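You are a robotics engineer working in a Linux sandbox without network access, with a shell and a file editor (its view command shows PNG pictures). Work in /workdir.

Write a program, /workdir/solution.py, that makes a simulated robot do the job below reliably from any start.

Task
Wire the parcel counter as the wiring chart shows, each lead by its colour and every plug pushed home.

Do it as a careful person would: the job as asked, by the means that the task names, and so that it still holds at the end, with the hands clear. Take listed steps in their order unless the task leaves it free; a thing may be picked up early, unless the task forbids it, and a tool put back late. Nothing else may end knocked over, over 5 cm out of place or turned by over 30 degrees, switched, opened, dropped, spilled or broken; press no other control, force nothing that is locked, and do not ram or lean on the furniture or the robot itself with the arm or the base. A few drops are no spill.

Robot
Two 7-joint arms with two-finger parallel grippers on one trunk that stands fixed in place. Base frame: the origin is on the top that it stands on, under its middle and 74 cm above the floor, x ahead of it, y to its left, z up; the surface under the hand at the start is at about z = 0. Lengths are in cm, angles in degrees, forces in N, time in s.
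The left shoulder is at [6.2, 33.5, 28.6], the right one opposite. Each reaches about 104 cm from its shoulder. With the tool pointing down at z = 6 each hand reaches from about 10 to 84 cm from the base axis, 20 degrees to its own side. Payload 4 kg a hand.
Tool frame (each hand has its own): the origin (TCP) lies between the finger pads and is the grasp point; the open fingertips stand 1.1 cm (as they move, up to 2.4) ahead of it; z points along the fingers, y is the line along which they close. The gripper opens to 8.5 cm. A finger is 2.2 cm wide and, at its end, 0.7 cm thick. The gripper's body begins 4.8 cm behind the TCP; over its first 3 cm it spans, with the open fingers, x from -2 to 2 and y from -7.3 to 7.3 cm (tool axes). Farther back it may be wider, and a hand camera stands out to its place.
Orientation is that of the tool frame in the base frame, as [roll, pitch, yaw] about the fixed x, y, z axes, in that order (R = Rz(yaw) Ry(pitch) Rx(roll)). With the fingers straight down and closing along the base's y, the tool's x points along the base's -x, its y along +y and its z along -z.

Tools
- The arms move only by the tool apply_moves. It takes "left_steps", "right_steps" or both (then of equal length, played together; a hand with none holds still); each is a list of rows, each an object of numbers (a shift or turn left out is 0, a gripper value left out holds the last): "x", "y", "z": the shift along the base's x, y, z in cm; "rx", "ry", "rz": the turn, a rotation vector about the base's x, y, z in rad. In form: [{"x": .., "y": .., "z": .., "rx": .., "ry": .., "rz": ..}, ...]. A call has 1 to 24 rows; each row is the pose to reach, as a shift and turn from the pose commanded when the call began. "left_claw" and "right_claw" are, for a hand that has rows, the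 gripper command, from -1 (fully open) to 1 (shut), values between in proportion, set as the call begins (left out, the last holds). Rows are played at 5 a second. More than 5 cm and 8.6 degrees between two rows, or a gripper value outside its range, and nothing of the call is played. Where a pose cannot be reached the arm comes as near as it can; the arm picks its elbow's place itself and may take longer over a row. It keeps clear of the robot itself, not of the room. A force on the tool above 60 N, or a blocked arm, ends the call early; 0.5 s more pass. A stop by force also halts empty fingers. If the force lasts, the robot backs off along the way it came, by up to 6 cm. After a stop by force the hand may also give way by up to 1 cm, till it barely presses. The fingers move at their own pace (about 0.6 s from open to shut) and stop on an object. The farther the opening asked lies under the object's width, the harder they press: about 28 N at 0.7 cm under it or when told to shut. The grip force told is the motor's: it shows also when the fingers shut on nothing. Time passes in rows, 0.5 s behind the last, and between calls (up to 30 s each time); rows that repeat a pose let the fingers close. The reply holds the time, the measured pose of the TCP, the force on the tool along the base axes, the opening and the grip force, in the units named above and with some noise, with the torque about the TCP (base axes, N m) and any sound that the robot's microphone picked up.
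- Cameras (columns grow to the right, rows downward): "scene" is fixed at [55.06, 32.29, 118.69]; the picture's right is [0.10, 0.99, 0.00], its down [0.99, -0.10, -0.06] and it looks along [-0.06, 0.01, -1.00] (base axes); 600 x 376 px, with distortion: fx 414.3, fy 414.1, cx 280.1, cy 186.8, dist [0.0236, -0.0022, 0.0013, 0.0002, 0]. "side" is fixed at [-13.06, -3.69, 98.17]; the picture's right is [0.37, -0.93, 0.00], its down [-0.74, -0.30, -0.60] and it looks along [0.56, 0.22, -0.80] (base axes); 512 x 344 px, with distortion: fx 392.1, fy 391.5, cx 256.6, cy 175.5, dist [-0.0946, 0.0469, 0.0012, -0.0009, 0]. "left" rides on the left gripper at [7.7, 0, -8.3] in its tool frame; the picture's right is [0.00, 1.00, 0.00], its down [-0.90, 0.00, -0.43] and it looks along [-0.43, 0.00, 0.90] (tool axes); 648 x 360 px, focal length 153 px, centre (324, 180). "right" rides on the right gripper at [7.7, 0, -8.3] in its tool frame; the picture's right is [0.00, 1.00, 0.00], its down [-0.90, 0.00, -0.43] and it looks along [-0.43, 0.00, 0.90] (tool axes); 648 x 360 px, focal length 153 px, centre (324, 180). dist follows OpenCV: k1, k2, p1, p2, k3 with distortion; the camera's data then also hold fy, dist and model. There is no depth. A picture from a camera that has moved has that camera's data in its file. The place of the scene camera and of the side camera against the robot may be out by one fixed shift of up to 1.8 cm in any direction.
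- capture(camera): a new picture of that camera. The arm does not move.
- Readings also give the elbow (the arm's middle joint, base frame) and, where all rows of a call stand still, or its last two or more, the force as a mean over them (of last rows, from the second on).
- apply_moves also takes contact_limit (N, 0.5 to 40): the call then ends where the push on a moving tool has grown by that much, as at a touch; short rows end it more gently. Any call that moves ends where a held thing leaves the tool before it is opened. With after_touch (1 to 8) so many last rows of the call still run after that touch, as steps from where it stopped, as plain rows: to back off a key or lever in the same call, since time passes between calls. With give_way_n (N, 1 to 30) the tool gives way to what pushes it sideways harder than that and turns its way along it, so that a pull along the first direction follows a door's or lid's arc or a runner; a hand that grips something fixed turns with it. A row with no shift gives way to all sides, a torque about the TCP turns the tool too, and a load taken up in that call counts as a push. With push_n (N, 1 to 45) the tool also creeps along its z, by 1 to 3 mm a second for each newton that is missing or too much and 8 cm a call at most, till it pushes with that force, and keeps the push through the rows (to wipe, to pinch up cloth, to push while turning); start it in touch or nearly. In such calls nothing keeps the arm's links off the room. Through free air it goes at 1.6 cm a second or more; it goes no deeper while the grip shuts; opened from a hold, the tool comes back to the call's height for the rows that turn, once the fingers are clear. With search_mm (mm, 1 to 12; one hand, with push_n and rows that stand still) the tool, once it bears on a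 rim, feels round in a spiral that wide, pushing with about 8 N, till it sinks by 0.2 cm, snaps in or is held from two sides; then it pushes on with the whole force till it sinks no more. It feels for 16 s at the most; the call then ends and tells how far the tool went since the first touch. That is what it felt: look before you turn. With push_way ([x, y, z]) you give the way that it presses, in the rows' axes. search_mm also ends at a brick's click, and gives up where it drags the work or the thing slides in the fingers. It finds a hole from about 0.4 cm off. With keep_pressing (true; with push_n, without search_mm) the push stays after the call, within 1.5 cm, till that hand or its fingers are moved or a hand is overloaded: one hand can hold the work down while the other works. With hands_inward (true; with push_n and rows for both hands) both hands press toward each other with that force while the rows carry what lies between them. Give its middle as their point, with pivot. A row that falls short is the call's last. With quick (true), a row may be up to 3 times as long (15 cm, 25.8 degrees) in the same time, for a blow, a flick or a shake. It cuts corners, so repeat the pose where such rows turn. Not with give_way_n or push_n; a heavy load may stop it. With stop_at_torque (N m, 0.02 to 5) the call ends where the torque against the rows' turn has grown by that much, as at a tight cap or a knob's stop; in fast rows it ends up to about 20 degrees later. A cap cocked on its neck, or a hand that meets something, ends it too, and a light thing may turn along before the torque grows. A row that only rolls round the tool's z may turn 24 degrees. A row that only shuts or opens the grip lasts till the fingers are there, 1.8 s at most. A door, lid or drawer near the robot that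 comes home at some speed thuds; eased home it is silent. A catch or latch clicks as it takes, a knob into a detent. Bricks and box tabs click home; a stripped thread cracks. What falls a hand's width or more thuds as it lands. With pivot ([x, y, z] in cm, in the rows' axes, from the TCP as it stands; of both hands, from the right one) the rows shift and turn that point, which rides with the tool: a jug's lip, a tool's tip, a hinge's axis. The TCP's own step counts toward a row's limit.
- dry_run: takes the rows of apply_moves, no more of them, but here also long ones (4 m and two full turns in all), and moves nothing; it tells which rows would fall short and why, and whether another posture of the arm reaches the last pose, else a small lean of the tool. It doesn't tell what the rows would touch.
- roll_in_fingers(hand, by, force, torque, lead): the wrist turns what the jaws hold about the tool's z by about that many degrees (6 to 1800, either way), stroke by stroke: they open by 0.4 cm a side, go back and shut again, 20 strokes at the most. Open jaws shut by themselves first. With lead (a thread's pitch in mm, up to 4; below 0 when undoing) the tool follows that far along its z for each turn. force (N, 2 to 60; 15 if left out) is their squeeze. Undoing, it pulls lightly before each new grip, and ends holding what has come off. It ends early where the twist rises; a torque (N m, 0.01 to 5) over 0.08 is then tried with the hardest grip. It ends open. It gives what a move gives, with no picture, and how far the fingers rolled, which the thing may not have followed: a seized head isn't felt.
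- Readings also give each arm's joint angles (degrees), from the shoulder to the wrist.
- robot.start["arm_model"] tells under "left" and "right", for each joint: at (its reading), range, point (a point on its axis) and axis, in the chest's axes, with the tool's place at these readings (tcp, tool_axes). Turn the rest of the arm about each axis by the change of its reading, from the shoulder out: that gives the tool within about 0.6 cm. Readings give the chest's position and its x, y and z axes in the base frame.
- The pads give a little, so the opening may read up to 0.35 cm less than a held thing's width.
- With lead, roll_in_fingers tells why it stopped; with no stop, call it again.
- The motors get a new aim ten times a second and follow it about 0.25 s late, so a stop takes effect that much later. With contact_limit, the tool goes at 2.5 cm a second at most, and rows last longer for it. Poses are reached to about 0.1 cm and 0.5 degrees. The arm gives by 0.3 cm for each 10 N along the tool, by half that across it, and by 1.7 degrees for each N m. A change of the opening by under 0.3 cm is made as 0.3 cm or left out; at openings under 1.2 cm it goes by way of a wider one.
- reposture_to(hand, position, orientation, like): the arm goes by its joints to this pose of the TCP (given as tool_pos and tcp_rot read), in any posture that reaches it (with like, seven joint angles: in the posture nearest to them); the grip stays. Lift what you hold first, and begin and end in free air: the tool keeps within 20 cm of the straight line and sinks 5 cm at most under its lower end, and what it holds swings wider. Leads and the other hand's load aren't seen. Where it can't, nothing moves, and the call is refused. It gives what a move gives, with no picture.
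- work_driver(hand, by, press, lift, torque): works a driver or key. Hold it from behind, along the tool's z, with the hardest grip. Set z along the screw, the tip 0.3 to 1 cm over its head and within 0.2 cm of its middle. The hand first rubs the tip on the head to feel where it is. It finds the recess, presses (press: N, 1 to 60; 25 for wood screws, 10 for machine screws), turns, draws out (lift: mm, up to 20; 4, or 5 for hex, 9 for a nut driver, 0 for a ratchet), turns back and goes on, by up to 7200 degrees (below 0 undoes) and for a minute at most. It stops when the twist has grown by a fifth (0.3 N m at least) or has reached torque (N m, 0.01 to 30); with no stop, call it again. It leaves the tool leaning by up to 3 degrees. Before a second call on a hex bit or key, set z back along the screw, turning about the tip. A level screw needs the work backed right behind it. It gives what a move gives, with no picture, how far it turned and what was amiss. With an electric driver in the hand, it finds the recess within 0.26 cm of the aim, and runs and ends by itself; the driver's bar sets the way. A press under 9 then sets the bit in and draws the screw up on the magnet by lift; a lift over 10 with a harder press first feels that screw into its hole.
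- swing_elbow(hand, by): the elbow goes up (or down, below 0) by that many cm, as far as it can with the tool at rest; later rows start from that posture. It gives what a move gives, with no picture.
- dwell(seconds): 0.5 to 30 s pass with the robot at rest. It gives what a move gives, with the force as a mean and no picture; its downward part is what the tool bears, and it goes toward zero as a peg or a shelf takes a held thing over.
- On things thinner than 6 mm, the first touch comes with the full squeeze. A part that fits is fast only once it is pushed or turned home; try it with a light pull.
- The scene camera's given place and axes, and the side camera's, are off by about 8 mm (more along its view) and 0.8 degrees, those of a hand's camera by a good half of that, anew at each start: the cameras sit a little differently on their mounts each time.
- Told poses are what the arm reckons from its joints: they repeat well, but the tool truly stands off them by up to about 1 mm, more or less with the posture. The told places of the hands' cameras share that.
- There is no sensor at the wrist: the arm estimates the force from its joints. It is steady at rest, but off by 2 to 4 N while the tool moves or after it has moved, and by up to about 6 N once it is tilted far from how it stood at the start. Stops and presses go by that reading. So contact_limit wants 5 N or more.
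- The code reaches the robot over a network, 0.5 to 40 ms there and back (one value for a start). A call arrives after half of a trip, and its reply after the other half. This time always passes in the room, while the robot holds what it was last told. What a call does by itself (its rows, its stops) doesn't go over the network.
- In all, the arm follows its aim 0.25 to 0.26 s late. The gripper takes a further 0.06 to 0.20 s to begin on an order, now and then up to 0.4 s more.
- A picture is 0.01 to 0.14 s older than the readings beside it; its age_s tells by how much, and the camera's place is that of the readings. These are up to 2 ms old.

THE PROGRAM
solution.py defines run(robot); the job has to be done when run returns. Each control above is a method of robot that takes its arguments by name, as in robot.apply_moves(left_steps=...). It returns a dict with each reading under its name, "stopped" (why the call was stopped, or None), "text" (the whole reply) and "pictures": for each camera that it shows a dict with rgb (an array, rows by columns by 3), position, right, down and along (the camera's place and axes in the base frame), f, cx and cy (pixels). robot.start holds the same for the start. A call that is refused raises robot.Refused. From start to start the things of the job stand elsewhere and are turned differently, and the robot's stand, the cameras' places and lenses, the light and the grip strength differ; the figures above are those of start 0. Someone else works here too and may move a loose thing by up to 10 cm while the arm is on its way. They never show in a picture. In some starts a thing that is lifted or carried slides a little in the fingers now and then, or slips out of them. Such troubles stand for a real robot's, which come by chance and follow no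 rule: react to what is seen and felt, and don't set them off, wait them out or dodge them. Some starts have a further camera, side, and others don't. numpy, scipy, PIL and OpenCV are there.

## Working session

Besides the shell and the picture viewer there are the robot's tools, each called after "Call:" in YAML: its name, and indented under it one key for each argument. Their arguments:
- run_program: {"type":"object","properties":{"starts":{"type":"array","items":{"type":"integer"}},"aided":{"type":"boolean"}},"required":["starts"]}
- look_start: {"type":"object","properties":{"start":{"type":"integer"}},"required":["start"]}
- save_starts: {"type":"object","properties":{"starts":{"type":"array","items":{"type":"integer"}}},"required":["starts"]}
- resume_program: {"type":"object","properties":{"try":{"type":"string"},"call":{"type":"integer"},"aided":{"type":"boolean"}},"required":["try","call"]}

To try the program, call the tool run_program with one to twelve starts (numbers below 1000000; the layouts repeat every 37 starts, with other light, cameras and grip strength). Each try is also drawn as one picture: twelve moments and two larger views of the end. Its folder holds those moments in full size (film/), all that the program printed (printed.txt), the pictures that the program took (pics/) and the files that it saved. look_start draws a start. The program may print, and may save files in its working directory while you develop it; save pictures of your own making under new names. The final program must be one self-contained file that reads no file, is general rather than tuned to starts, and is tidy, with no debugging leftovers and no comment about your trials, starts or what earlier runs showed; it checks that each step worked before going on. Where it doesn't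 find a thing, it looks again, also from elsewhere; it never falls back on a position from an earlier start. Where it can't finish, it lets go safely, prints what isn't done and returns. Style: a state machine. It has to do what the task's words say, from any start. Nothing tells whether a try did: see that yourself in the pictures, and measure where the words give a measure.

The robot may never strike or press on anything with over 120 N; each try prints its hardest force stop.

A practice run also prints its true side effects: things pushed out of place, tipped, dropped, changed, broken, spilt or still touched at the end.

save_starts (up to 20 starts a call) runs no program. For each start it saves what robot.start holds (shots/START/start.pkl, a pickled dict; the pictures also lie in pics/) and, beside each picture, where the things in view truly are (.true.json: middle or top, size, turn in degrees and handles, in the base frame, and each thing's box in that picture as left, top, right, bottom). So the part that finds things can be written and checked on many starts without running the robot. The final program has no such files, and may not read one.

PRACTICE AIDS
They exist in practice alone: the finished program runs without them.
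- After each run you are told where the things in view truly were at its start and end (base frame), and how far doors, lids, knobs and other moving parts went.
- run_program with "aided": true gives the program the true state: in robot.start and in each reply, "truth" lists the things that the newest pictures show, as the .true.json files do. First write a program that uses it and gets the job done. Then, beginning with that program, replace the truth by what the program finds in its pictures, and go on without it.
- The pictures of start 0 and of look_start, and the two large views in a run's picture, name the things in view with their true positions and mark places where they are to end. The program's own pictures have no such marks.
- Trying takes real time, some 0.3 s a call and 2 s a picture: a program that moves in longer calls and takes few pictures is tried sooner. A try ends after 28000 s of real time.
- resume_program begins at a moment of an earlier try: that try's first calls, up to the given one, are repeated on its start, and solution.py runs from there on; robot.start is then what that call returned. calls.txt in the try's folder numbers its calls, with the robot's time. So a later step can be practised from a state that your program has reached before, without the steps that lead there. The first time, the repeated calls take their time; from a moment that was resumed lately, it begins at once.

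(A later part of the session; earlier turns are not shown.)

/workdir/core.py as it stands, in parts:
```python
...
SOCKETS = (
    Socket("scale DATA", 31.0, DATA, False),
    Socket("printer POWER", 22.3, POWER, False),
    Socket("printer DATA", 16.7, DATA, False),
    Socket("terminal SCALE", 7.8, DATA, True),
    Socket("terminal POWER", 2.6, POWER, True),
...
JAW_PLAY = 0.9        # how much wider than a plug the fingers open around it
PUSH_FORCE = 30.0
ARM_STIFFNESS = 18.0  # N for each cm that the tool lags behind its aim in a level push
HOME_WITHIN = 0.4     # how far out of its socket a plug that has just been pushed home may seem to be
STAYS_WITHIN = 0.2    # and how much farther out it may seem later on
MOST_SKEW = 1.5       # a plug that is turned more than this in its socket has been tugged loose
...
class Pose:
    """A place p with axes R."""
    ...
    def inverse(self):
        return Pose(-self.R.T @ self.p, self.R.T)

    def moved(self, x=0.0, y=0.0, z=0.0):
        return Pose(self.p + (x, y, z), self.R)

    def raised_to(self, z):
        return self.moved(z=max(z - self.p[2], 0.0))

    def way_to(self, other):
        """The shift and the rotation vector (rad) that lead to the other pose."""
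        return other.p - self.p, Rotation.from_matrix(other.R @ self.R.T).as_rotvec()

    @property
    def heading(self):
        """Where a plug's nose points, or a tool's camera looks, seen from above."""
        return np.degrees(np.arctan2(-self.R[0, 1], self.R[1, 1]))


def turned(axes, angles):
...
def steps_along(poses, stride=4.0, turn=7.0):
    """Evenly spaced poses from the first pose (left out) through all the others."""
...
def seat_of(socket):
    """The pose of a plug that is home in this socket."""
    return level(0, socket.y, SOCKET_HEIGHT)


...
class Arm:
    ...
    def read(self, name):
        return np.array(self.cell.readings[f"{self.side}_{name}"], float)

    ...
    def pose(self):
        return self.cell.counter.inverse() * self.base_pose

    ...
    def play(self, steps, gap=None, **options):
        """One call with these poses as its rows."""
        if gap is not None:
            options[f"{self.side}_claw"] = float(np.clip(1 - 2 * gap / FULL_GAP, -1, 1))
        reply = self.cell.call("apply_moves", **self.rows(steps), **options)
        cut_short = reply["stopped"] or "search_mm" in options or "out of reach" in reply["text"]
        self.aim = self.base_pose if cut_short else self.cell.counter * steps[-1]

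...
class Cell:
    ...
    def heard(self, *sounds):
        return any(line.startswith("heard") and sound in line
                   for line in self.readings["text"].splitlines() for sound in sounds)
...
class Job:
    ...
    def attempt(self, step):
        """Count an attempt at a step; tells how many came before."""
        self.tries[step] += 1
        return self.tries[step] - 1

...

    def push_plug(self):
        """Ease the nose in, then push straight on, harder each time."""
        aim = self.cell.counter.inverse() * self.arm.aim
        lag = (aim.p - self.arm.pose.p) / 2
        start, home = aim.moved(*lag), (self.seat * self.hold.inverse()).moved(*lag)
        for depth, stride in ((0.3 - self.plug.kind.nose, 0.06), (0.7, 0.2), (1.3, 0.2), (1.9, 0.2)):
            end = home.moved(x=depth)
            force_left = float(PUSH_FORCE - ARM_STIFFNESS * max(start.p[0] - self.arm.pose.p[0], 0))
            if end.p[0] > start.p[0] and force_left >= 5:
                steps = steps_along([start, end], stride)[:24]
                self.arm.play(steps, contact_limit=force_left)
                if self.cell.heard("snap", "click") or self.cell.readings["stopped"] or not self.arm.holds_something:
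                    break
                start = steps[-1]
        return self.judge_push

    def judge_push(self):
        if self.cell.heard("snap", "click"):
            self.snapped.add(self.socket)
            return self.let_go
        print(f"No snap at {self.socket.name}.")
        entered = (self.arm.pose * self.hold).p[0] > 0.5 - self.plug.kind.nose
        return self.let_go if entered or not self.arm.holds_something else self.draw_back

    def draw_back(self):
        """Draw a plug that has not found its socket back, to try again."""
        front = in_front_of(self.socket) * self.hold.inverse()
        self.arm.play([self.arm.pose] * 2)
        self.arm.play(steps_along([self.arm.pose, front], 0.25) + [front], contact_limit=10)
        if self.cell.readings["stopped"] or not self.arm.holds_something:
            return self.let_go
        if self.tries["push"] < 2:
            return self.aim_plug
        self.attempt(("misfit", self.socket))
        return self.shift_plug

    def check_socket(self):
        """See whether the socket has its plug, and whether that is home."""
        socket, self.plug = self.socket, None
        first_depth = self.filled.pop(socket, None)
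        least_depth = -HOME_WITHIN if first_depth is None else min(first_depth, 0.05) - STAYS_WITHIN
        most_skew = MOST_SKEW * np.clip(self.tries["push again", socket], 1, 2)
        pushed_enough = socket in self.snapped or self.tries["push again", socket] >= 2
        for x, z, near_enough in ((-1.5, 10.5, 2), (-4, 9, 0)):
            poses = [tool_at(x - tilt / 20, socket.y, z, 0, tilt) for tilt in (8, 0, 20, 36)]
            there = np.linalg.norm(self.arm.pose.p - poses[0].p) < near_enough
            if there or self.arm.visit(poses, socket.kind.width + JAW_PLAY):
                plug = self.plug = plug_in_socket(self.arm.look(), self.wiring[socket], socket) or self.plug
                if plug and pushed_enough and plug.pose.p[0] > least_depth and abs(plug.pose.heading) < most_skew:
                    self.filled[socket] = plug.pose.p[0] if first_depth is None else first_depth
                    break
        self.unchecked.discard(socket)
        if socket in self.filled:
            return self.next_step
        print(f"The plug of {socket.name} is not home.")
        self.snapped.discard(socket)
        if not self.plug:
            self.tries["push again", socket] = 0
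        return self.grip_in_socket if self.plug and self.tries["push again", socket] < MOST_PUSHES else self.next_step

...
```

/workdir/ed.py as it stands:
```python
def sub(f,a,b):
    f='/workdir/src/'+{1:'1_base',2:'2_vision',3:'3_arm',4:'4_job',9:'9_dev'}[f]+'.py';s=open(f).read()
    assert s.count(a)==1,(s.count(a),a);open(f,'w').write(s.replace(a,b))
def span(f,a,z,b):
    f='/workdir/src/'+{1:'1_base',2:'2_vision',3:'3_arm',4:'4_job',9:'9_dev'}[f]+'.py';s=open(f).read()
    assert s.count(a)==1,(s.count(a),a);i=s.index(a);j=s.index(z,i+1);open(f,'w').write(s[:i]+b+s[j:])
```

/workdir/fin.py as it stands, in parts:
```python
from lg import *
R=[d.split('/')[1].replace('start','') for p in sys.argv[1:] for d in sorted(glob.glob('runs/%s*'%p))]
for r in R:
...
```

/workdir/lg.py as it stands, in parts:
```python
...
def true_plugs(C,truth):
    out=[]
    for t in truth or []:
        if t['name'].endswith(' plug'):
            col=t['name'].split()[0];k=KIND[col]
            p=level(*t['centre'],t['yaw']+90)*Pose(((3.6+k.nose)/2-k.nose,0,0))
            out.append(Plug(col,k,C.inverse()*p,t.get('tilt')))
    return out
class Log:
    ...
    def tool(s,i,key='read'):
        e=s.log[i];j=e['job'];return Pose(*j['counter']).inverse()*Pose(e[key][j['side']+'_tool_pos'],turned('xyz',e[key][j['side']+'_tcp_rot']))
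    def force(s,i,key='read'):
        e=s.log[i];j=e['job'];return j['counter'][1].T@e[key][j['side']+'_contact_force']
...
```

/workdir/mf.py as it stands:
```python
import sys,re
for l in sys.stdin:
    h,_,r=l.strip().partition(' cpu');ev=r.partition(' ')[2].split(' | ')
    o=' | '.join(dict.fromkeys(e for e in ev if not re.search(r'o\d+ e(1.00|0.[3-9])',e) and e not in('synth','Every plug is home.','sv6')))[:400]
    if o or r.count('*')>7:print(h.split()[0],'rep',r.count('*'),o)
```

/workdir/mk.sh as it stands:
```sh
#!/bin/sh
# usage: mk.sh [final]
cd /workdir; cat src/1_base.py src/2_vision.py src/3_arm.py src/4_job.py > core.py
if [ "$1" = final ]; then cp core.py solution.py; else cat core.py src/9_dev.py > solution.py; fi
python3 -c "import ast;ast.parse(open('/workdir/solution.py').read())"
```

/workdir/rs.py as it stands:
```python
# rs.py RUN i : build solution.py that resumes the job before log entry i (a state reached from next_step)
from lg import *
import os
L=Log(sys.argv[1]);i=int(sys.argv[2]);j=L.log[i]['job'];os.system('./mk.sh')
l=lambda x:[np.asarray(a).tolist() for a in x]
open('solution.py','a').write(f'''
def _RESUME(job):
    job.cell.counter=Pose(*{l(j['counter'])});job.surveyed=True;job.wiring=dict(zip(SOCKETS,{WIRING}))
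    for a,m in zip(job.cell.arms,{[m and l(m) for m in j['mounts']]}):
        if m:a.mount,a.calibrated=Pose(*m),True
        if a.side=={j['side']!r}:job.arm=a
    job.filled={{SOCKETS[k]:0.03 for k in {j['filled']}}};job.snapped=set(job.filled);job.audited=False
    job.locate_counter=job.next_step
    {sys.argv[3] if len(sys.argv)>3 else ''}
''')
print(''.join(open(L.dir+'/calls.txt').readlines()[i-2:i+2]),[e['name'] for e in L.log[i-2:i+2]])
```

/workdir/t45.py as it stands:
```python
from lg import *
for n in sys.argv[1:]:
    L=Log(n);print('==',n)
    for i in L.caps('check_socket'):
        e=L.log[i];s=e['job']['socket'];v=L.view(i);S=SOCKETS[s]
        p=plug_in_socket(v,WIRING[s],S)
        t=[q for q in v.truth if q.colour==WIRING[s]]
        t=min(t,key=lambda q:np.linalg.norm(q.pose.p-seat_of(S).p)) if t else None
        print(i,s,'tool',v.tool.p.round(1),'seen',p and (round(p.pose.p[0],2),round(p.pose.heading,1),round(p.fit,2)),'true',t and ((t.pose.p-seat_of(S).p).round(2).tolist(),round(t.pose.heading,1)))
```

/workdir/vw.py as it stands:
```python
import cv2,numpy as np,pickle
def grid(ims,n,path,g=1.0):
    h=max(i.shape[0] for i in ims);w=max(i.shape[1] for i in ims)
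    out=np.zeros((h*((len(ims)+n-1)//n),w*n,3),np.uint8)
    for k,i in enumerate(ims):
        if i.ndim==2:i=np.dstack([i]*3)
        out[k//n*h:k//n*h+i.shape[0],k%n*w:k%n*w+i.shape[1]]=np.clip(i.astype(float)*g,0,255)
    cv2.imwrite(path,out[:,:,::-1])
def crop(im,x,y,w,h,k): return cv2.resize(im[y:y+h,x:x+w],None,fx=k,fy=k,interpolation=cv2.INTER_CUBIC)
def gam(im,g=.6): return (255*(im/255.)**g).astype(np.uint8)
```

```bash
cd /workdir && python3 lg.py 030_2142 256 345 | cut -c1-170 | grep -v captu; python3 t45.py 030_2142 | sed 's/np.float64//g' | grep ' 0 tool'
```

```text
258 l plan_grip 0 apply {'left_steps': 2} [-13.06  32.06   6.79] h75 F [0. 0. 1.] 2.68   
259 l grip_plug 0 apply {'left_steps': 8, 'contact_limit': 9} [-13.08  32.07   2.78] h75 F [-0.  2. -1.] 2.68   
260 l grip_plug 0 apply {'left_steps': 4, 'left_claw': 1.0} [-13.08  32.07   2.79] h75 F [-0.  2. -1.] 1.8   
262 l carry_plug 0 apply {'left_steps': 19} [-4.71 31.02  4.92] h-0 F [ 1. -0.  1.] 1.8   
264 l aim_plug 0 apply {'left_steps': 4} [-3.72 31.02  5.16] h-0 F [ 0. -1.  1.] 1.8   
265 l push_plug 0 apply {'left_steps': 14, 'contact_limit': 28.59} [-2.99 31.09  5.18] h-0 F [-2. -2. -0.] 1.8   
266 l push_plug 0 apply {'left_steps': 7, 'contact_limit': 27.43} [-2.93 31.1   5.22] h0 F [-17.  -9.   4.] 1.8   
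267 l push_plug 0 apply {'left_steps': 4, 'contact_limit': 5.05} [-2.62 31.03  5.19] h0 F [-0. -2.  0.] 1.8 stopped in row 3 (left hand): the force on the tool changed by
268 l let_go 0 apply {'left_steps': 4, 'left_claw': 0.36} [-2.58 31.02  5.18] h0 F [ 3. -1.  0.] 2.68   
269 l let_go 0 apply {'left_steps': 6} [-3.55 31.08 10.61] h0 F [ 1. -1.  1.] 2.68   
273 l check_socket 0 apply {'left_steps': 2, 'left_claw': 0.36} [-4.96 31.01  9.01] h0 F [ 1. -1.  0.] 2.68   
274 l check_socket 0 apply {'left_steps': 2} [-4.98 31.03  9.  ] h0 F [ 1. -0.  1.] 2.68   
276 l grip_in_socket 0 apply {'left_steps': 4, 'left_claw': 0.23} [-4.97 31.02  8.99] h0 F [ 1. -0.  1.] 3.28   
278 l grip_in_socket 0 apply {'left_steps': 2} [-2.61 31.03  8.87] h0 F [ 0. -1.  0.] 3.28   
279 l grip_plug 0 apply {'left_steps': 9, 'contact_limit': 9} [-2.64 31.03  4.8 ] h0 F [ 1. -0.  0.] 3.28   
280 l grip_plug 0 apply {'left_steps': 4, 'left_claw': 1.0} [-2.64 31.03  4.8 ] h0 F [ 1. -0.  0.] 1.8   
282 l push_plug 0 apply {'left_steps': 7, 'contact_limit': 30.0} [-2.6  31.04  4.84] h0 F [-15.  -8.   5.] 1.8   
283 l push_plug 0 apply {'left_steps': 4, 'contact_limit': 9.02} [-2.5  31.04  4.81] h0 F [-22. -12.   6.] 1.8   
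284 l draw_back 0 apply {'left_steps': 2} [-2.49 31.03  4.82] h0 F [-0. -0.  0.] 1.8   
285 l draw_back 0 apply {'left_steps': 10, 'contact_limit': 10} [-4.51 31.05  4.5 ] h0 F [2. 1. 1.] 1.8   
287 l aim_plug 0 apply {'left_steps': 4} [-3.53 31.13  4.8 ] h0 F [ 2.  1. -0.] 1.8   
288 l push_plug 0 apply {'left_steps': 14, 'contact_limit': 30.0} [-2.91 31.05  4.75] h0 F [-2.  0.  2.] 1.8   
289 l push_plug 0 apply {'left_steps': 7, 'contact_limit': 26.89} [-2.59 31.04  4.78] h0 F [-15.  -7.   6.] 1.8   
290 l push_plug 0 apply {'left_steps': 4, 'contact_limit': 9.35} [-2.48 31.05  4.76] h-0 F [-21. -11.   7.] 1.8   
291 l let_go 0 apply {'left_steps': 4, 'left_claw': 0.36} [-2.46 31.02  4.79] h-0 F [-0. -1.  1.] 2.68   
292 l let_go 0 apply {'left_steps': 6} [-3.27 31.13 10.18] h-0 F [ 0. -1.  1.] 2.68   
296 l check_socket 0 apply {'left_steps': 2, 'left_claw': 0.36} [-5.03 31.04  9.01] h-0 F [ 2. -0. -1.] 2.68   
298 l grip_in_socket 0 apply {'left_steps': 4, 'left_claw': 0.36} [-5.03 31.04  9.01] h-0 F [ 2. -0. -1.] 2.68   
300 l grip_in_socket 0 apply {'left_steps': 2} [-2.66 31.    8.78] h-0 F [-0.  1. -1.] 2.68   
301 l grip_plug 0 apply {'left_steps': 8, 'contact_limit': 9} [-2.63 31.    4.82] h-0 F [3. 1. 1.] 2.68   
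302 l grip_plug 0 apply {'left_steps': 4, 'left_claw': 1.0} [-2.67 31.01  4.79] h-0 F [2. 1. 1.] 1.8   
304 l push_plug 0 apply {'left_steps': 6, 'contact_limit': 28.85} [-2.63 31.05  4.83] h-0 F [-13.  -7.   5.] 1.8   
305 l push_plug 0 apply {'left_steps': 4, 'contact_limit': 8.73} [-2.65 31.03  4.81] h-0 F [-1. -2.  1.] 1.8 stopped in row 4 (left hand): the force on the tool changed b
306 l draw_back 0 apply {'left_steps': 2} [-2.67 31.    4.8 ] h0 F [-0.  1.  0.] 1.8   
307 l draw_back 0 apply {'left_steps': 9, 'contact_limit': 10} [-2.81 30.95  4.73] h0 F [0. 1. 2.] 1.8 stopped in row 6 (left hand): the force on the tool changed by as m
308 l let_go 0 apply {'left_steps': 4, 'left_claw': 0.36} [-2.81 30.95  4.74] h0 F [ 2. -0.  1.] 2.68   
309 l let_go 0 apply {'left_steps': 6} [-3.73 30.91 10.21] h0 F [ 1. -0.  0.] 2.68   
310 l let_go 0 apply {'left_steps': 2} [-3.83 30.9  10.05] h0 F [2. 0. 0.] 2.68   
314 l check_socket 0 apply {'left_steps': 2, 'left_claw': 0.36} [-5.04 31.02  8.9 ] h-0 F [0. 1. 1.] 2.68   
317 l choose_plug 0 apply {'left_steps': 5, 'left_claw': 0.29} [-8.01 25.46 19.98] h-0 F [ 1. -1.  1.] 2.99   
320 l inspect_plug 0 apply {'left_steps': 9, 'left_claw': 0.36} [-5.63 29.11  7.6 ] h40 F [ 2. -0.  1.] 2.68   
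323 l plan_grip 0 apply {'left_steps': 3} [-4.28 29.66  6.82] h41 F [ 1. -0.  0.] 2.68   
324 l grip_plug 0 apply {'left_steps': 8, 'contact_limit': 9} [-4.32 29.72  2.8 ] h41 F [ 1.  2. -1.] 2.68   
325 l grip_plug 0 apply {'left_steps': 4, 'left_claw': 1.0} [-4.31 29.74  2.8 ] h41 F [ 2.  1. -1.] 1.8   
327 l carry_plug 0 apply {'left_steps': 14} [-4.9  31.    4.85] h-0 F [1. 1. 0.] 1.8   
329 l aim_plug 0 apply {'left_steps': 6} [-3.19 30.83  5.06] h-0 F [2. 1. 1.] 1.8   
330 l aim_plug 0 apply {'left_steps': 2} [-3.17 31.03  5.12] h0 F [ 0. -0.  1.] 1.8   
331 l push_plug 0 apply {'left_steps': 14, 'contact_limit': 28.64} [-2.71 30.88  5.07] h0 F [ 0. -1.  1.] 1.8   
332 l push_plug 0 apply {'left_steps': 7, 'contact_limit': 22.51} [-2.53 30.83  5.07] h0 F [-0.  0.  1.] 1.8   
333 l draw_back 0 apply {'left_steps': 2} [-2.52 30.83  5.08] h0 F [-1.  0.  1.] 1.8   
334 l draw_back 0 apply {'left_steps': 8, 'contact_limit': 10} [-4.04 30.98  4.88] h-0 F [ 1. -1.  1.] 1.8   
336 l aim_plug 0 apply {'left_steps': 5} [-3.84 31.    5.18] h-0 F [ 1.  0. -1.] 1.8   
337 l feel_for_socket 0 apply {'left_steps': 4, 'push_n': 8, 'search_mm': 4} [-2.89 31.02  5.18] h-1 F [-0.  0.  1.] 1.8 stopped in row 4 (left hand): it sank and bears a
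338 l push_plug 0 apply {'left_steps': 6, 'contact_limit': 30.0} [-2.87 31.03  5.14] h0 F [-14.  -6.   6.] 1.8   
339 l push_plug 0 apply {'left_steps': 4, 'contact_limit': 9.64} [-2.43 31.04  5.14] h0 F [-16.  -8.   6.] 1.8   ['heard: snap']
340 l let_go 0 apply {'left_steps': 4, 'left_claw': 0.36} [-2.41 31.05  5.15] h0 F [1. 0. 0.] 2.68   
341 l let_go 0 apply {'left_steps': 6} [-3.79 31.1  10.38] h0 F [1. 0. 1.] 2.68   
270 0 tool [-3.5 31.1 10.6] seen ((-0.49), (4.8), (0.96)) true ([-0.35, -0.15, -0.1], (5.0))
275 0 tool [-5. 31.  9.] seen ((-0.5), (3.9), (0.89)) true ([-0.35, -0.15, -0.1], (5.0))
293 0 tool [-3.3 31.1 10.2] seen ((-0.43), (0.2), (0.95)) true ([-0.27, -0.06, -0.2], (-0.0))
297 0 tool [-5. 31.  9.] seen ((-0.5), (0.2), (0.92)) true ([-0.27, -0.06, -0.2], (-0.0))
311 0 tool [-3.8 30.9 10. ] seen None true ([-2.3, 0.26, -2.4], (41.0))
315 0 tool [-5.  31.   8.9] seen None true ([-2.3, 0.26, -2.4], (41.0))
342 0 tool [-3.8 31.1 10.4] seen ((0.1), (0.3), (0.93)) true ([0.15, -0.06, 0.0], (-0.0))
343 0 tool [-3.8 31.1 10.4] seen ((0.13), (0.2), (0.93)) true ([0.15, -0.06, 0.0], (-0.0))
```

```bash
cd /workdir && python3 lg.py 030_2139 312 338 | cut -c1-170 | grep -v captu;  python3 lg.py 030_2139 198 222 | cut -c1-170 | grep -v captu; python3 t45.py 030_2139 030_2128 | sed 's/np.float64//g' | grep -e ' [0567] tool' -e ==
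```

```text
312 l plan_grip 0 repos {} [-20.39  16.29  25.54] h53 F [-1. -1.  1.] 2.69   
313 l plan_grip 0 repos {} [-18.32  16.75  27.96] h71 F [-2.  0. -0.] 2.69   
314 l plan_grip 0 apply {'left_steps': 8} [-12.62  29.27   6.77] h70 F [ 1. -1.  1.] 2.69   
315 l grip_plug 0 apply {'left_steps': 8, 'contact_limit': 9} [-12.57  29.32   2.8 ] h70 F [-1. -0.  2.] 2.69   
316 l grip_plug 0 apply {'left_steps': 4, 'left_claw': 1.0} [-12.57  29.32   2.81] h70 F [-1.  0.  2.] 1.79   
318 l carry_plug 0 apply {'left_steps': 19} [-4.58 31.    4.89] h-0 F [-1. -1.  1.] 1.79   
320 l aim_plug 0 apply {'left_steps': 4} [-3.62 30.94  5.15] h-0 F [-0. -1.  2.] 1.79   
321 l push_plug 0 apply {'left_steps': 14, 'contact_limit': 29.21} [-2.92 31.03  5.14] h-0 F [-3. -1. -0.] 1.79   
322 l push_plug 0 apply {'left_steps': 7, 'contact_limit': 27.41} [-2.87 31.04  5.18] h0 F [-21. -11.   7.] 1.79   
323 l push_plug 0 apply {'left_steps': 4, 'contact_limit': 5.02} [-2.86 30.99  5.15] h0 F [-3.  0. -0.] 1.79 stopped in row 4 (left hand): the force on the tool changed b
324 l draw_back 0 apply {'left_steps': 2} [-2.92 30.99  5.13] h-0 F [-2.  1. -2.] 1.79   
325 l draw_back 0 apply {'left_steps': 8, 'contact_limit': 10} [-4.58 31.    4.99] h-0 F [-0. -1.  2.] 1.79   
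327 l aim_plug 0 apply {'left_steps': 4} [-3.61 30.91  5.25] h-0 F [-2. -1.  1.] 1.79   
328 l feel_for_socket 0 apply {'left_steps': 4, 'push_n': 8, 'search_mm': 4} [-2.43 30.92  5.29] h1 F [-6.  7. -8.] 1.79   
329 l push_plug 0 apply {'left_steps': 5, 'contact_limit': 30.0} [-2.04 30.88  5.25] h0 F [-13.   4.  -7.] 1.79   ['heard: snap']
330 l let_go 0 apply {'left_steps': 4, 'left_claw': 0.36} [-1.65 30.68  6.37] h-0 F [-6. -0. -2.] 2.69   
331 l let_go 0 apply {'left_steps': 6} [-1.8  30.45 13.15] h-1 F [-1.  1.  1.] 2.69   
333 l check_socket 0 apply {'left_steps': 2, 'left_claw': 0.36} [-2.49 30.94 10.44] h0 F [-0.  0.  1.] 2.69   
337 l check_socket 1 apply {'left_steps': 4, 'left_claw': 0.48} [-1.93 22.24 10.49] h0 F [ 0. -0.  1.] 2.21   
199 l carry_plug 7 apply {'left_steps': 16} [ -5.33 -17.25   4.52] h0 F [-1.  1.  1.] 1.61   
201 l aim_plug 7 apply {'left_steps': 4} [ -4.31 -17.3    4.86] h0 F [-1.  1.  1.] 1.61   
202 l push_plug 7 apply {'left_steps': 14, 'contact_limit': 29.66} [ -3.56 -17.32   4.79] h0 F [-3.  0.  1.] 1.61   
203 l push_plug 7 apply {'left_steps': 9, 'contact_limit': 28.75} [ -2.84 -17.34   4.77] h0 F [-19.  -0.   9.] 1.61   
204 l push_plug 7 apply {'left_steps': 4, 'contact_limit': 11.13} [ -2.76 -17.34   4.73] h0 F [-26.  -0.   8.] 1.61   
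205 l let_go 7 apply {'left_steps': 4, 'left_claw': 0.41} [ -2.79 -17.32   4.73] h0 F [ 0.  1. -0.] 2.48   
206 l let_go 7 apply {'left_steps': 6} [ -2.86 -17.29  10.25] h0 F [-1. -2. -0.] 2.48   
209 l check_socket 7 apply {'left_steps': 3, 'left_claw': 0.41} [ -4.43 -17.28   8.94] h0 F [0. 0. 1.] 2.48   
211 l grip_in_socket 7 apply {'left_steps': 4, 'left_claw': 0.4} [ -4.41 -17.3    8.93] h0 F [0. 0. 1.] 2.48   
213 l grip_in_socket 7 apply {'left_steps': 2} [ -2.26 -17.32   8.66] h0 F [-2. -0.  0.] 2.48   
214 l grip_plug 7 apply {'left_steps': 8, 'contact_limit': 9} [ -2.29 -17.27   4.72] h0 F [-0. -0.  2.] 2.48   
215 l grip_plug 7 apply {'left_steps': 4, 'left_claw': 1.0} [ -2.31 -17.31   4.71] h0 F [-1. -2.  2.] 1.61   
217 l push_plug 7 apply {'left_steps': 6, 'contact_limit': 29.62} [ -1.82 -17.32   4.74] h0 F [-13.  -2.   7.] 1.61   ['heard: snap']
218 l let_go 7 apply {'left_steps': 4, 'left_claw': 0.41} [ -1.85 -17.27   4.73] h0 F [-0. -0. -0.] 2.48   
219 l let_go 7 apply {'left_steps': 6} [ -2.37 -17.3   10.16] h0 F [-1.  0. -1.] 2.48   
== 030_2139
186 6 tool [-2.2 -7.8 10.5] seen ((0.21), (0.3), (1.0)) true ([0.02, -0.08, -0.0], (0.0))
207 7 tool [ -2.9 -17.3  10.2] seen ((-0.4), (-0.3), (1.0)) true ([-0.47, 0.01, -0.0], (0.0))
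210 7 tool [ -4.4 -17.3   8.9] seen ((-0.42), (-0.0), (1.0)) true ([-0.47, 0.01, -0.0], (0.0))
220 7 tool [ -2.4 -17.3  10.2] seen ((0.04), (0.0), (0.99)) true ([0.03, -0.06, -0.0], (0.0))
295 5 tool [-2.4 -2.5 10.6] seen ((0.14), (-0.4), (1.0)) true ([-0.07, -0.05, -0.0], (0.0))
334 0 tool [-2.5 30.9 10.4] seen ((0.13), (-0.3), (0.94)) true ([-0.02, -0.06, -0.0], (0.0))
335 0 tool [-2.5 30.9 10.4] seen ((0.12), (-0.4), (0.94)) true ([-0.02, -0.06, -0.0], (0.0))
350 5 tool [-1.9 -2.6 10.4] seen ((0.17), (-0.4), (1.0)) true ([0.0, 0.02, -0.0], (0.0))
353 6 tool [-1.9 -7.8 10.5] seen ((0.14), (-0.2), (0.97)) true ([-0.05, -0.01, -0.1], (0.0))
356 7 tool [ -1.9 -17.4  10.5] seen ((0.09), (0.2), (0.99)) true ([0.03, -0.06, -0.0], (0.0))
== 030_2128
78 7 tool [ -2.1 -17.3  10.7] seen ((0.1), (-0.3), (0.99)) true ([-0.01, -0.06, -0.0], (0.1))
192 6 tool [-3.  -7.9 10.5] seen ((0.29), (-1.1), (0.78)) true ([-0.03, -0.09, -0.0], (0.1))
273 5 tool [-3.1 -2.7 10.5] seen ((0.12), (0.2), (1.0)) true ([-0.12, -0.06, -0.1], (0.1))
302 0 tool [-3.  30.9 10.5] seen ((0.1), (0.1), (0.91)) true ([-0.12, -0.07, -0.0], (0.1))
303 0 tool [-3.  30.9 10.5] seen ((0.04), (0.6), (0.93)) true ([-0.12, -0.07, -0.0], (0.1))
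318 5 tool [-1.9 -2.6 10.5] seen ((0.05), (0.3), (1.0)) true ([-0.12, -0.06, -0.1], (0.1))
321 6 tool [-1.9 -7.9 10.6] seen ((0.22), (0.1), (1.0)) true ([-0.03, -0.09, -0.0], (0.1))
324 7 tool [ -1.9 -17.3  10.5] seen ((0.06), (-0.2), (0.96)) true ([-0.01, -0.06, -0.0], (0.1))
```

```bash
cd /workdir && cat > t46.py <<'E'
from lg import *
R=[d.split('/')[1].replace('start','') for p in sys.argv[1:] for d in sorted(glob.glob('runs/%s*'%p))]
C=Counter()
for r in R:
    try:L=Log(r)
    except Exception: continue
    i=0
    while i<len(L.log):
        if L.log[i]['state']=='push_plug':
            j=i
            while L.log[j+1]['state']=='push_plug':j+=1
            e=L.log[j];s=e['job']['socket'];snap='heard: snap' in e['reply']['text'] or 'click' in e['reply']['text']
            C[s,j-i+1,snap]+=1
            if not snap:
                p=L.tool(j)*Pose(*e['job']['hold'])
                t=[q for q in true_plugs(Pose(*e['job']['counter']),e['reply'].get('truth')) if q.colour==WIRING[s]]
                t=min(t,key=lambda q:np.linalg.norm(q.pose.p-p.p)) if t else None
                print(r,j,s,'in %.2f'%(p.p[0]+SOCKETS[s].kind.nose),'true',t and (t.pose.p-seat_of(SOCKETS[s]).p+(SOCKETS[s].kind.nose,0,0)).round(2),[L.force(k).round().astype(int).tolist() for k in range(max(i,j-1),j+1)],'S'*bool(e['reply']['stopped']),L.log[i-1]['state'][:4],L.log[j+1]['state'])
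            i=j
        i+=1
for s in range(10):print(s,{k[1:]:v for k,v in sorted(C.items()) if k[0]==s})
E
python3 t46.py 021 022 023 024 025 026 027 028 030
```

```text
021_1134 137 7 in 0.60 true [ 0.74  0.05 -0.3 ] [[-26, 1, 4], [1, 0, -4]] S aim_ let_go
021_1134 153 7 in 0.88 true [ 1.02  0.07 -0.1 ] [[-25, -1, 12], [2, -1, 0]] S grip let_go
021_1134 312 3 in 1.08 true [0.92 0.08 0.1 ] [[-16, -1, 3], [1, 0, -2]] S grip let_go
021_1134 327 3 in 1.11 true [0.99 0.12 0.1 ] [[-16, -7, 6], [-2, -2, 0]] S grip let_go
021_1143 311 4 in 0.90 true [ 0.97 -0.11 -0.1 ] [[-23, -2, 6], [1, 1, -3]] S grip let_go
021_1143 325 4 in 1.04 true [ 0.97 -0.11 -0.  ] [[-20, -1, 6], [0, 0, -1]] S grip let_go
027_1113 324 0 in -0.38 true [ 0.06  0.2  -0.  ] [[-10, -3, 2], [-25, -9, 7]]  aim_ draw_back
027_1113 331 0 in -0.13 true [ 0.27  0.11 -0.4 ] [[-8, -2, 1], [-23, -10, 7]]  feel draw_back
027_1134 303 3 in 1.10 true [0.94 0.09 0.  ] [[-19, -6, 5], [-1, 1, -1]] S grip let_go
027_1134 319 3 in 1.01 true [0.94 0.09 0.  ] [[-18, -4, 4], [1, 0, 1]] S grip let_go
027_1134 389 4 in 0.57 true [ 0.49 -0.02  0.4 ] [[-20, -5, 10], [-1, -1, 0]] S aim_ let_go
028_2030 419 7 in 1.06 true [ 0.73  0.02 -0.2 ] [[-24, -2, 5], [-26, 0, 4]]  aim_ let_go
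028_2030 433 7 in 1.23 true [ 1.16  0.02 -0.1 ] [[-22, 0, 9], [-2, 1, -1]] S grip let_go
028_2030 466 8 in 1.47 true [ 1.3   0.06 -0.1 ] [[-25, 2, 10], [-31, 2, 7]]  grip let_go
028_2030 481 8 in 1.53 true [ 1.3   0.06 -0.1 ] [[-26, 2, 7], [-31, 5, 7]]  grip let_go
028_2030 508 4 in 1.31 true [1.02 0.06 0.  ] [[-17, -2, 9], [-25, -3, 10]]  grip let_go
028_2030 523 4 in 1.31 true [1.02 0.06 0.  ] [[-17, 0, 5], [-25, -3, 7]]  grip let_go
028_2033 599 4 in 0.58 true [-0.68  1.33  0.3 ] [[-21, -6, 7], [-29, -9, 10]]  aim_ let_go
028_2033 631 3 in 0.81 true [1.02 0.06 0.  ] [[-23, -8, 9], [-2, -1, 0]] S grip let_go
028_2033 647 3 in 0.87 true [1.02 0.06 0.  ] [[-21, -4, 8], [-1, 3, 0]] S grip let_go
028_2033 666 2 in 0.96 true [1.03 0.07 0.  ] [[-18, -6, 4], [-1, 2, -1]] S grip let_go
030_2139 204 7 in 0.97 true [ 0.9  -0.06 -0.1 ] [[-19, 0, 9], [-26, 0, 8]]  aim_ let_go
030_2139 323 0 in 0.22 true [ 0.1   0.01 -0.1 ] [[-21, -11, 7], [-3, 0, 0]] S aim_ draw_back
030_2142 267 0 in 0.53 true [ 0.63 -0.06  0.  ] [[-17, -9, 4], [0, -2, 0]] S aim_ let_go
030_2142 283 0 in 0.49 true [ 0.63 -0.06 -0.1 ] [[-15, -8, 5], [-22, -12, 6]]  grip draw_back
030_2142 290 0 in 0.51 true [ 0.63 -0.06 -0.2 ] [[-15, -7, 6], [-21, -11, 7]]  aim_ let_go
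030_2142 305 0 in 0.39 true [ 0.63 -0.06 -0.2 ] [[-13, -7, 5], [-1, -2, 1]] S grip draw_back
030_2142 332 0 in 0.11 true [ 0.2 -0.2 -0.4] [[0, -1, 1], [0, 0, 1]]  aim_ draw_back
0 {(1, True): 1, (2, False): 5, (2, True): 5, (3, False): 3, (3, True): 29}
1 {(2, True): 21, (3, True): 12}
2 {(2, True): 9, (3, False): 1, (3, True): 25}
3 {(2, True): 20, (3, False): 6, (3, True): 13}
4 {(1, True): 2, (2, True): 31, (3, False): 6}
5 {(2, True): 29, (3, True): 4}
6 {(2, True): 28, (3, True): 5}
7 {(1, True): 3, (2, False): 2, (2, True): 28, (3, False): 3, (3, True): 2}
8 {(2, True): 31, (3, False): 2, (3, True): 1}
9 {(2, True): 29, (3, True): 3}
```

```bash
cd /workdir && cat > e3.py <<'E'
from ed import *
span(4,'    def push_plug(self):','    def draw_back','''    def push_plug(self):
        """Ease the nose in, then push on, harder each time, while taking out what presses sideways."""
        most_force = FIRM_PUSH if self.tries["no snap", self.socket] else FIRST_PUSH
        aim = self.cell.counter.inverse() * self.arm.aim
        lag = (aim.p - self.arm.pose.p) / 2
        start, home = aim.moved(*lag), (self.seat * self.hold.inverse()).moved(*lag)
        for depth in (0.3 - self.plug.kind.nose, 0.7, 1.3, 1.9, 2.5):
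            end = home.moved(x=depth)
            force_left = float(most_force - ARM_STIFFNESS * max(start.p[0] - self.arm.pose.p[0], 0))
            if end.p[0] > start.p[0] and force_left >= 5:
                steps = steps_along([start, end], 0.2 if depth > 0 else 0.06)[:24]
                self.arm.play(steps, contact_limit=force_left)
                if self.cell.heard("snap", "click") or self.cell.readings["stopped"] or not self.arm.holds_something:
                    break
                start = steps[-1]
                if depth > 0:
                    home = home.moved(0, *self.arm.force[1:] / SIDE_STIFFNESS)
        return self.judge_push

    def judge_push(self):
        if self.cell.heard("snap", "click"):
            self.snapped.add(self.socket)
            return self.let_go
        print(f"No snap at {self.socket.name}.")
        self.attempt(("no snap", self.socket))
        entered = (self.arm.pose * self.hold).p[0] > 0.32 - self.plug.kind.nose
        return self.let_go if entered or not self.arm.holds_something else self.draw_back

''')
sub(4,'''        least_depth = -HOME_WITHIN if first_depth is None else min(first_depth, 0.05) - STAYS_WITHIN
''','''        just_snapped = first_depth is None and socket in self.snapped
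        least_depth = -HOME_WITHIN if just_snapped else min(first_depth or 0, 0.05) - STAYS_WITHIN
''')
sub(1,'''PUSH_FORCE = 30.0
ARM_STIFFNESS = 18.0  # N for each cm that the tool lags behind its aim in a level push
HOME_WITHIN = 0.4     # how far out of its socket a plug that has just been pushed home may seem to be
''','''FIRST_PUSH = 30       # N, the limit for pushing a plug home,
FIRM_PUSH = 39        # and the limit if that was not enough
ARM_STIFFNESS = 18    # N for each cm that the tool lags behind its aim in a level push,
SIDE_STIFFNESS = 45   # and for each cm across that push
HOME_WITHIN = 0.4     # how far out of its socket a plug that has just snapped home may seem to be,
''')
sub(3,'''    @property
    def gap(self):''','''    @property
    def force(self):
        return self.cell.counter.R.T @ self.read("contact_force")

    @property
    def gap(self):''')
E
python3 e3.py && python3 lg.py 030_2142 240 258 | cut -c1-100
```

```text
240 l grip_plug 3 captu {}
241 l carry_plug 3 apply {'left_steps': 20} [-4.4   7.76  4.86] h-0 F [ 2. -1.  1.] 1.8   
242 l aim_plug 3 captu {}
243 l aim_plug 3 apply {'left_steps': 4} [-3.31  7.78  5.11] h-0 F [ 2.  0. -1.] 1.8   
244 l push_plug 3 apply {'left_steps': 14, 'contact_limit': 30.0} [-2.68  7.84  5.15] h-0 F [-0.  1.
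245 l push_plug 3 apply {'left_steps': 7, 'contact_limit': 27.29} [-2.25  7.84  5.18] h0 F [-13.  -4
246 l push_plug 3 apply {'left_steps': 4, 'contact_limit': 11.78} [-1.81  7.84  5.16] h0 F [-16.  -4
247 l let_go 3 apply {'left_steps': 4, 'left_claw': 0.36} [-1.81  7.83  5.2 ] h0 F [4. 2. 1.] 2.68  
248 l let_go 3 apply {'left_steps': 6} [-2.3   7.82 10.69] h0 F [1. 1. 1.] 2.68   
249 l check_socket 3 captu {}
251 l choose_plug 3 apply {'left_steps': 7, 'left_claw': 0.29} [-8.07 25.38 20.02] h-0 F [ 2. -2.  1
252 l choose_plug 3 captu {}
254 l inspect_plug 0 apply {'left_steps': 13, 'left_claw': 0.36} [-13.48  30.92   7.67] h74 F [ 3. -
255 l inspect_plug 0 captu {}
```

```bash
cd /workdir && python3 rs.py 030_2142 250
```

```text
249 278.8 s apply_moves
250 278.8 s capture
251 279.0 s dry_run
252 281.0 s apply_moves
 ['apply_moves', 'capture', 'dry_run', 'apply_moves']
```

Call:
resume_program:
  try: "030_start2142"
  call: 250
  aided: true

```text
start 2142: the program ran to its end; ended at 321 s after 51 calls; force stops 0; side effects: none; picture: runs/031_start2142/film.png
truly, at the start (base frame, cm): yellow lead middle [66.8, 70.5, 0.3]; yellow plug middle [73.3, 61.8, 0.6], turned -158.0 degrees; yellow plug middle [68.1, 59.8, 0.6], turned -158.0 degrees; red lead middle [50.6, 55.5, 0.3]; red plug middle [58.8, 48.4, 0.7], turned -146.0 degrees; red plug middle [54.2, 45.3, 0.7], turned -146.0 degrees; green lead middle [45.8, 45.1, 0.3]; green plug middle [53.3, 36.6, 0.6], turned -164.0 degrees; green plug middle [47.9, 35.1, 0.6], turned -164.0 degrees; blue lead middle [32.3, 24.9, 0.3]; blue plug middle [40.4, 17.5, 0.7], turned -147.0 degrees; blue plug middle [35.7, 14.5, 0.7], turned -147.0 degrees; orange lead middle [18.7,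 18.9, 0.3]; orange plug middle [27.6, 12.5, 0.7], turned -140.0 degrees; orange plug middle [23.3, 8.9, 0.7], turned -140.0 degrees
truly, at the end (base frame, cm): yellow lead middle [64.2, 49.2, 1.5]; yellow plug middle [79.3, 50.8, 3.0], turned -135.0 degrees; yellow plug middle [62.9, 34.4, 3.0], turned -135.0 degrees; red lead middle [59.4, 44.9, 1.2]; red plug middle [73.2, 44.6, 3.0], turned -135.0 degrees; red plug middle [59.2, 30.7, 3.0], turned -135.0 degrees; green lead middle [54.6, 40.0, 1.4]; green plug middle [69.2, 40.7, 3.0], turned -135.0 degrees; green plug middle [55.6, 27.1, 3.0], turned -135.0 degrees; blue lead middle [41.4, 27.6, 1.3]; blue plug middle [52.0, 23.2, 3.0], turned -135.0 degrees; blue plug middle [45.3, 16.5, 3.0], turned -135.0 degrees; orange lead middle [29.8, 16.0, 1.3]; orange plug middle [40.8, 12.0, 3.0], turned -135.0 degrees; orange plug middle [33.5, 4.7, 3.0], turned -135.0 degrees
1 notes; [51] Every plug is home. (98 s real)
```

```bash
cd /workdir && python3 lg.py 031_2142; python3 lg.py 031_2142 0 50 | grep -e push -e aim_ -e feel -e draw -e let_go | cut -c1-170 | grep -v captu
```

```text
== 031_2142
[51] Every plug is home.
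14 l aim_plug 0 apply {'left_steps': 4} [-3.6  30.99  5.14] h-0 F [ 1. -2.  1.] 1.8   
15 l push_plug 0 apply {'left_steps': 14, 'contact_limit': 30.0} [-2.98 31.07  5.11] h-0 F [-1. -2.  0.] 1.8   
16 l push_plug 0 apply {'left_steps': 7, 'contact_limit': 27.65} [-2.57 31.04  5.17] h0 F [-13.  -6.   5.] 1.8   
17 l push_plug 0 apply {'left_steps': 4, 'contact_limit': 11.63} [-2.09 31.02  5.19] h0 F [-13.  -6.   4.] 1.8   ['heard: snap']
18 l let_go 0 apply {'left_steps': 4, 'left_claw': 0.36} [-2.06 31.    5.21] h0 F [ 2. -1.  2.] 2.68   
19 l let_go 0 apply {'left_steps': 6} [-2.97 31.03 10.64] h0 F [ 0. -0.  0.] 2.68   
```

```bash
cd /workdir && ./mk.sh && python3 mock.py 1 6 | python3 mf.py
```

```text
1 rep 3 sv5
```

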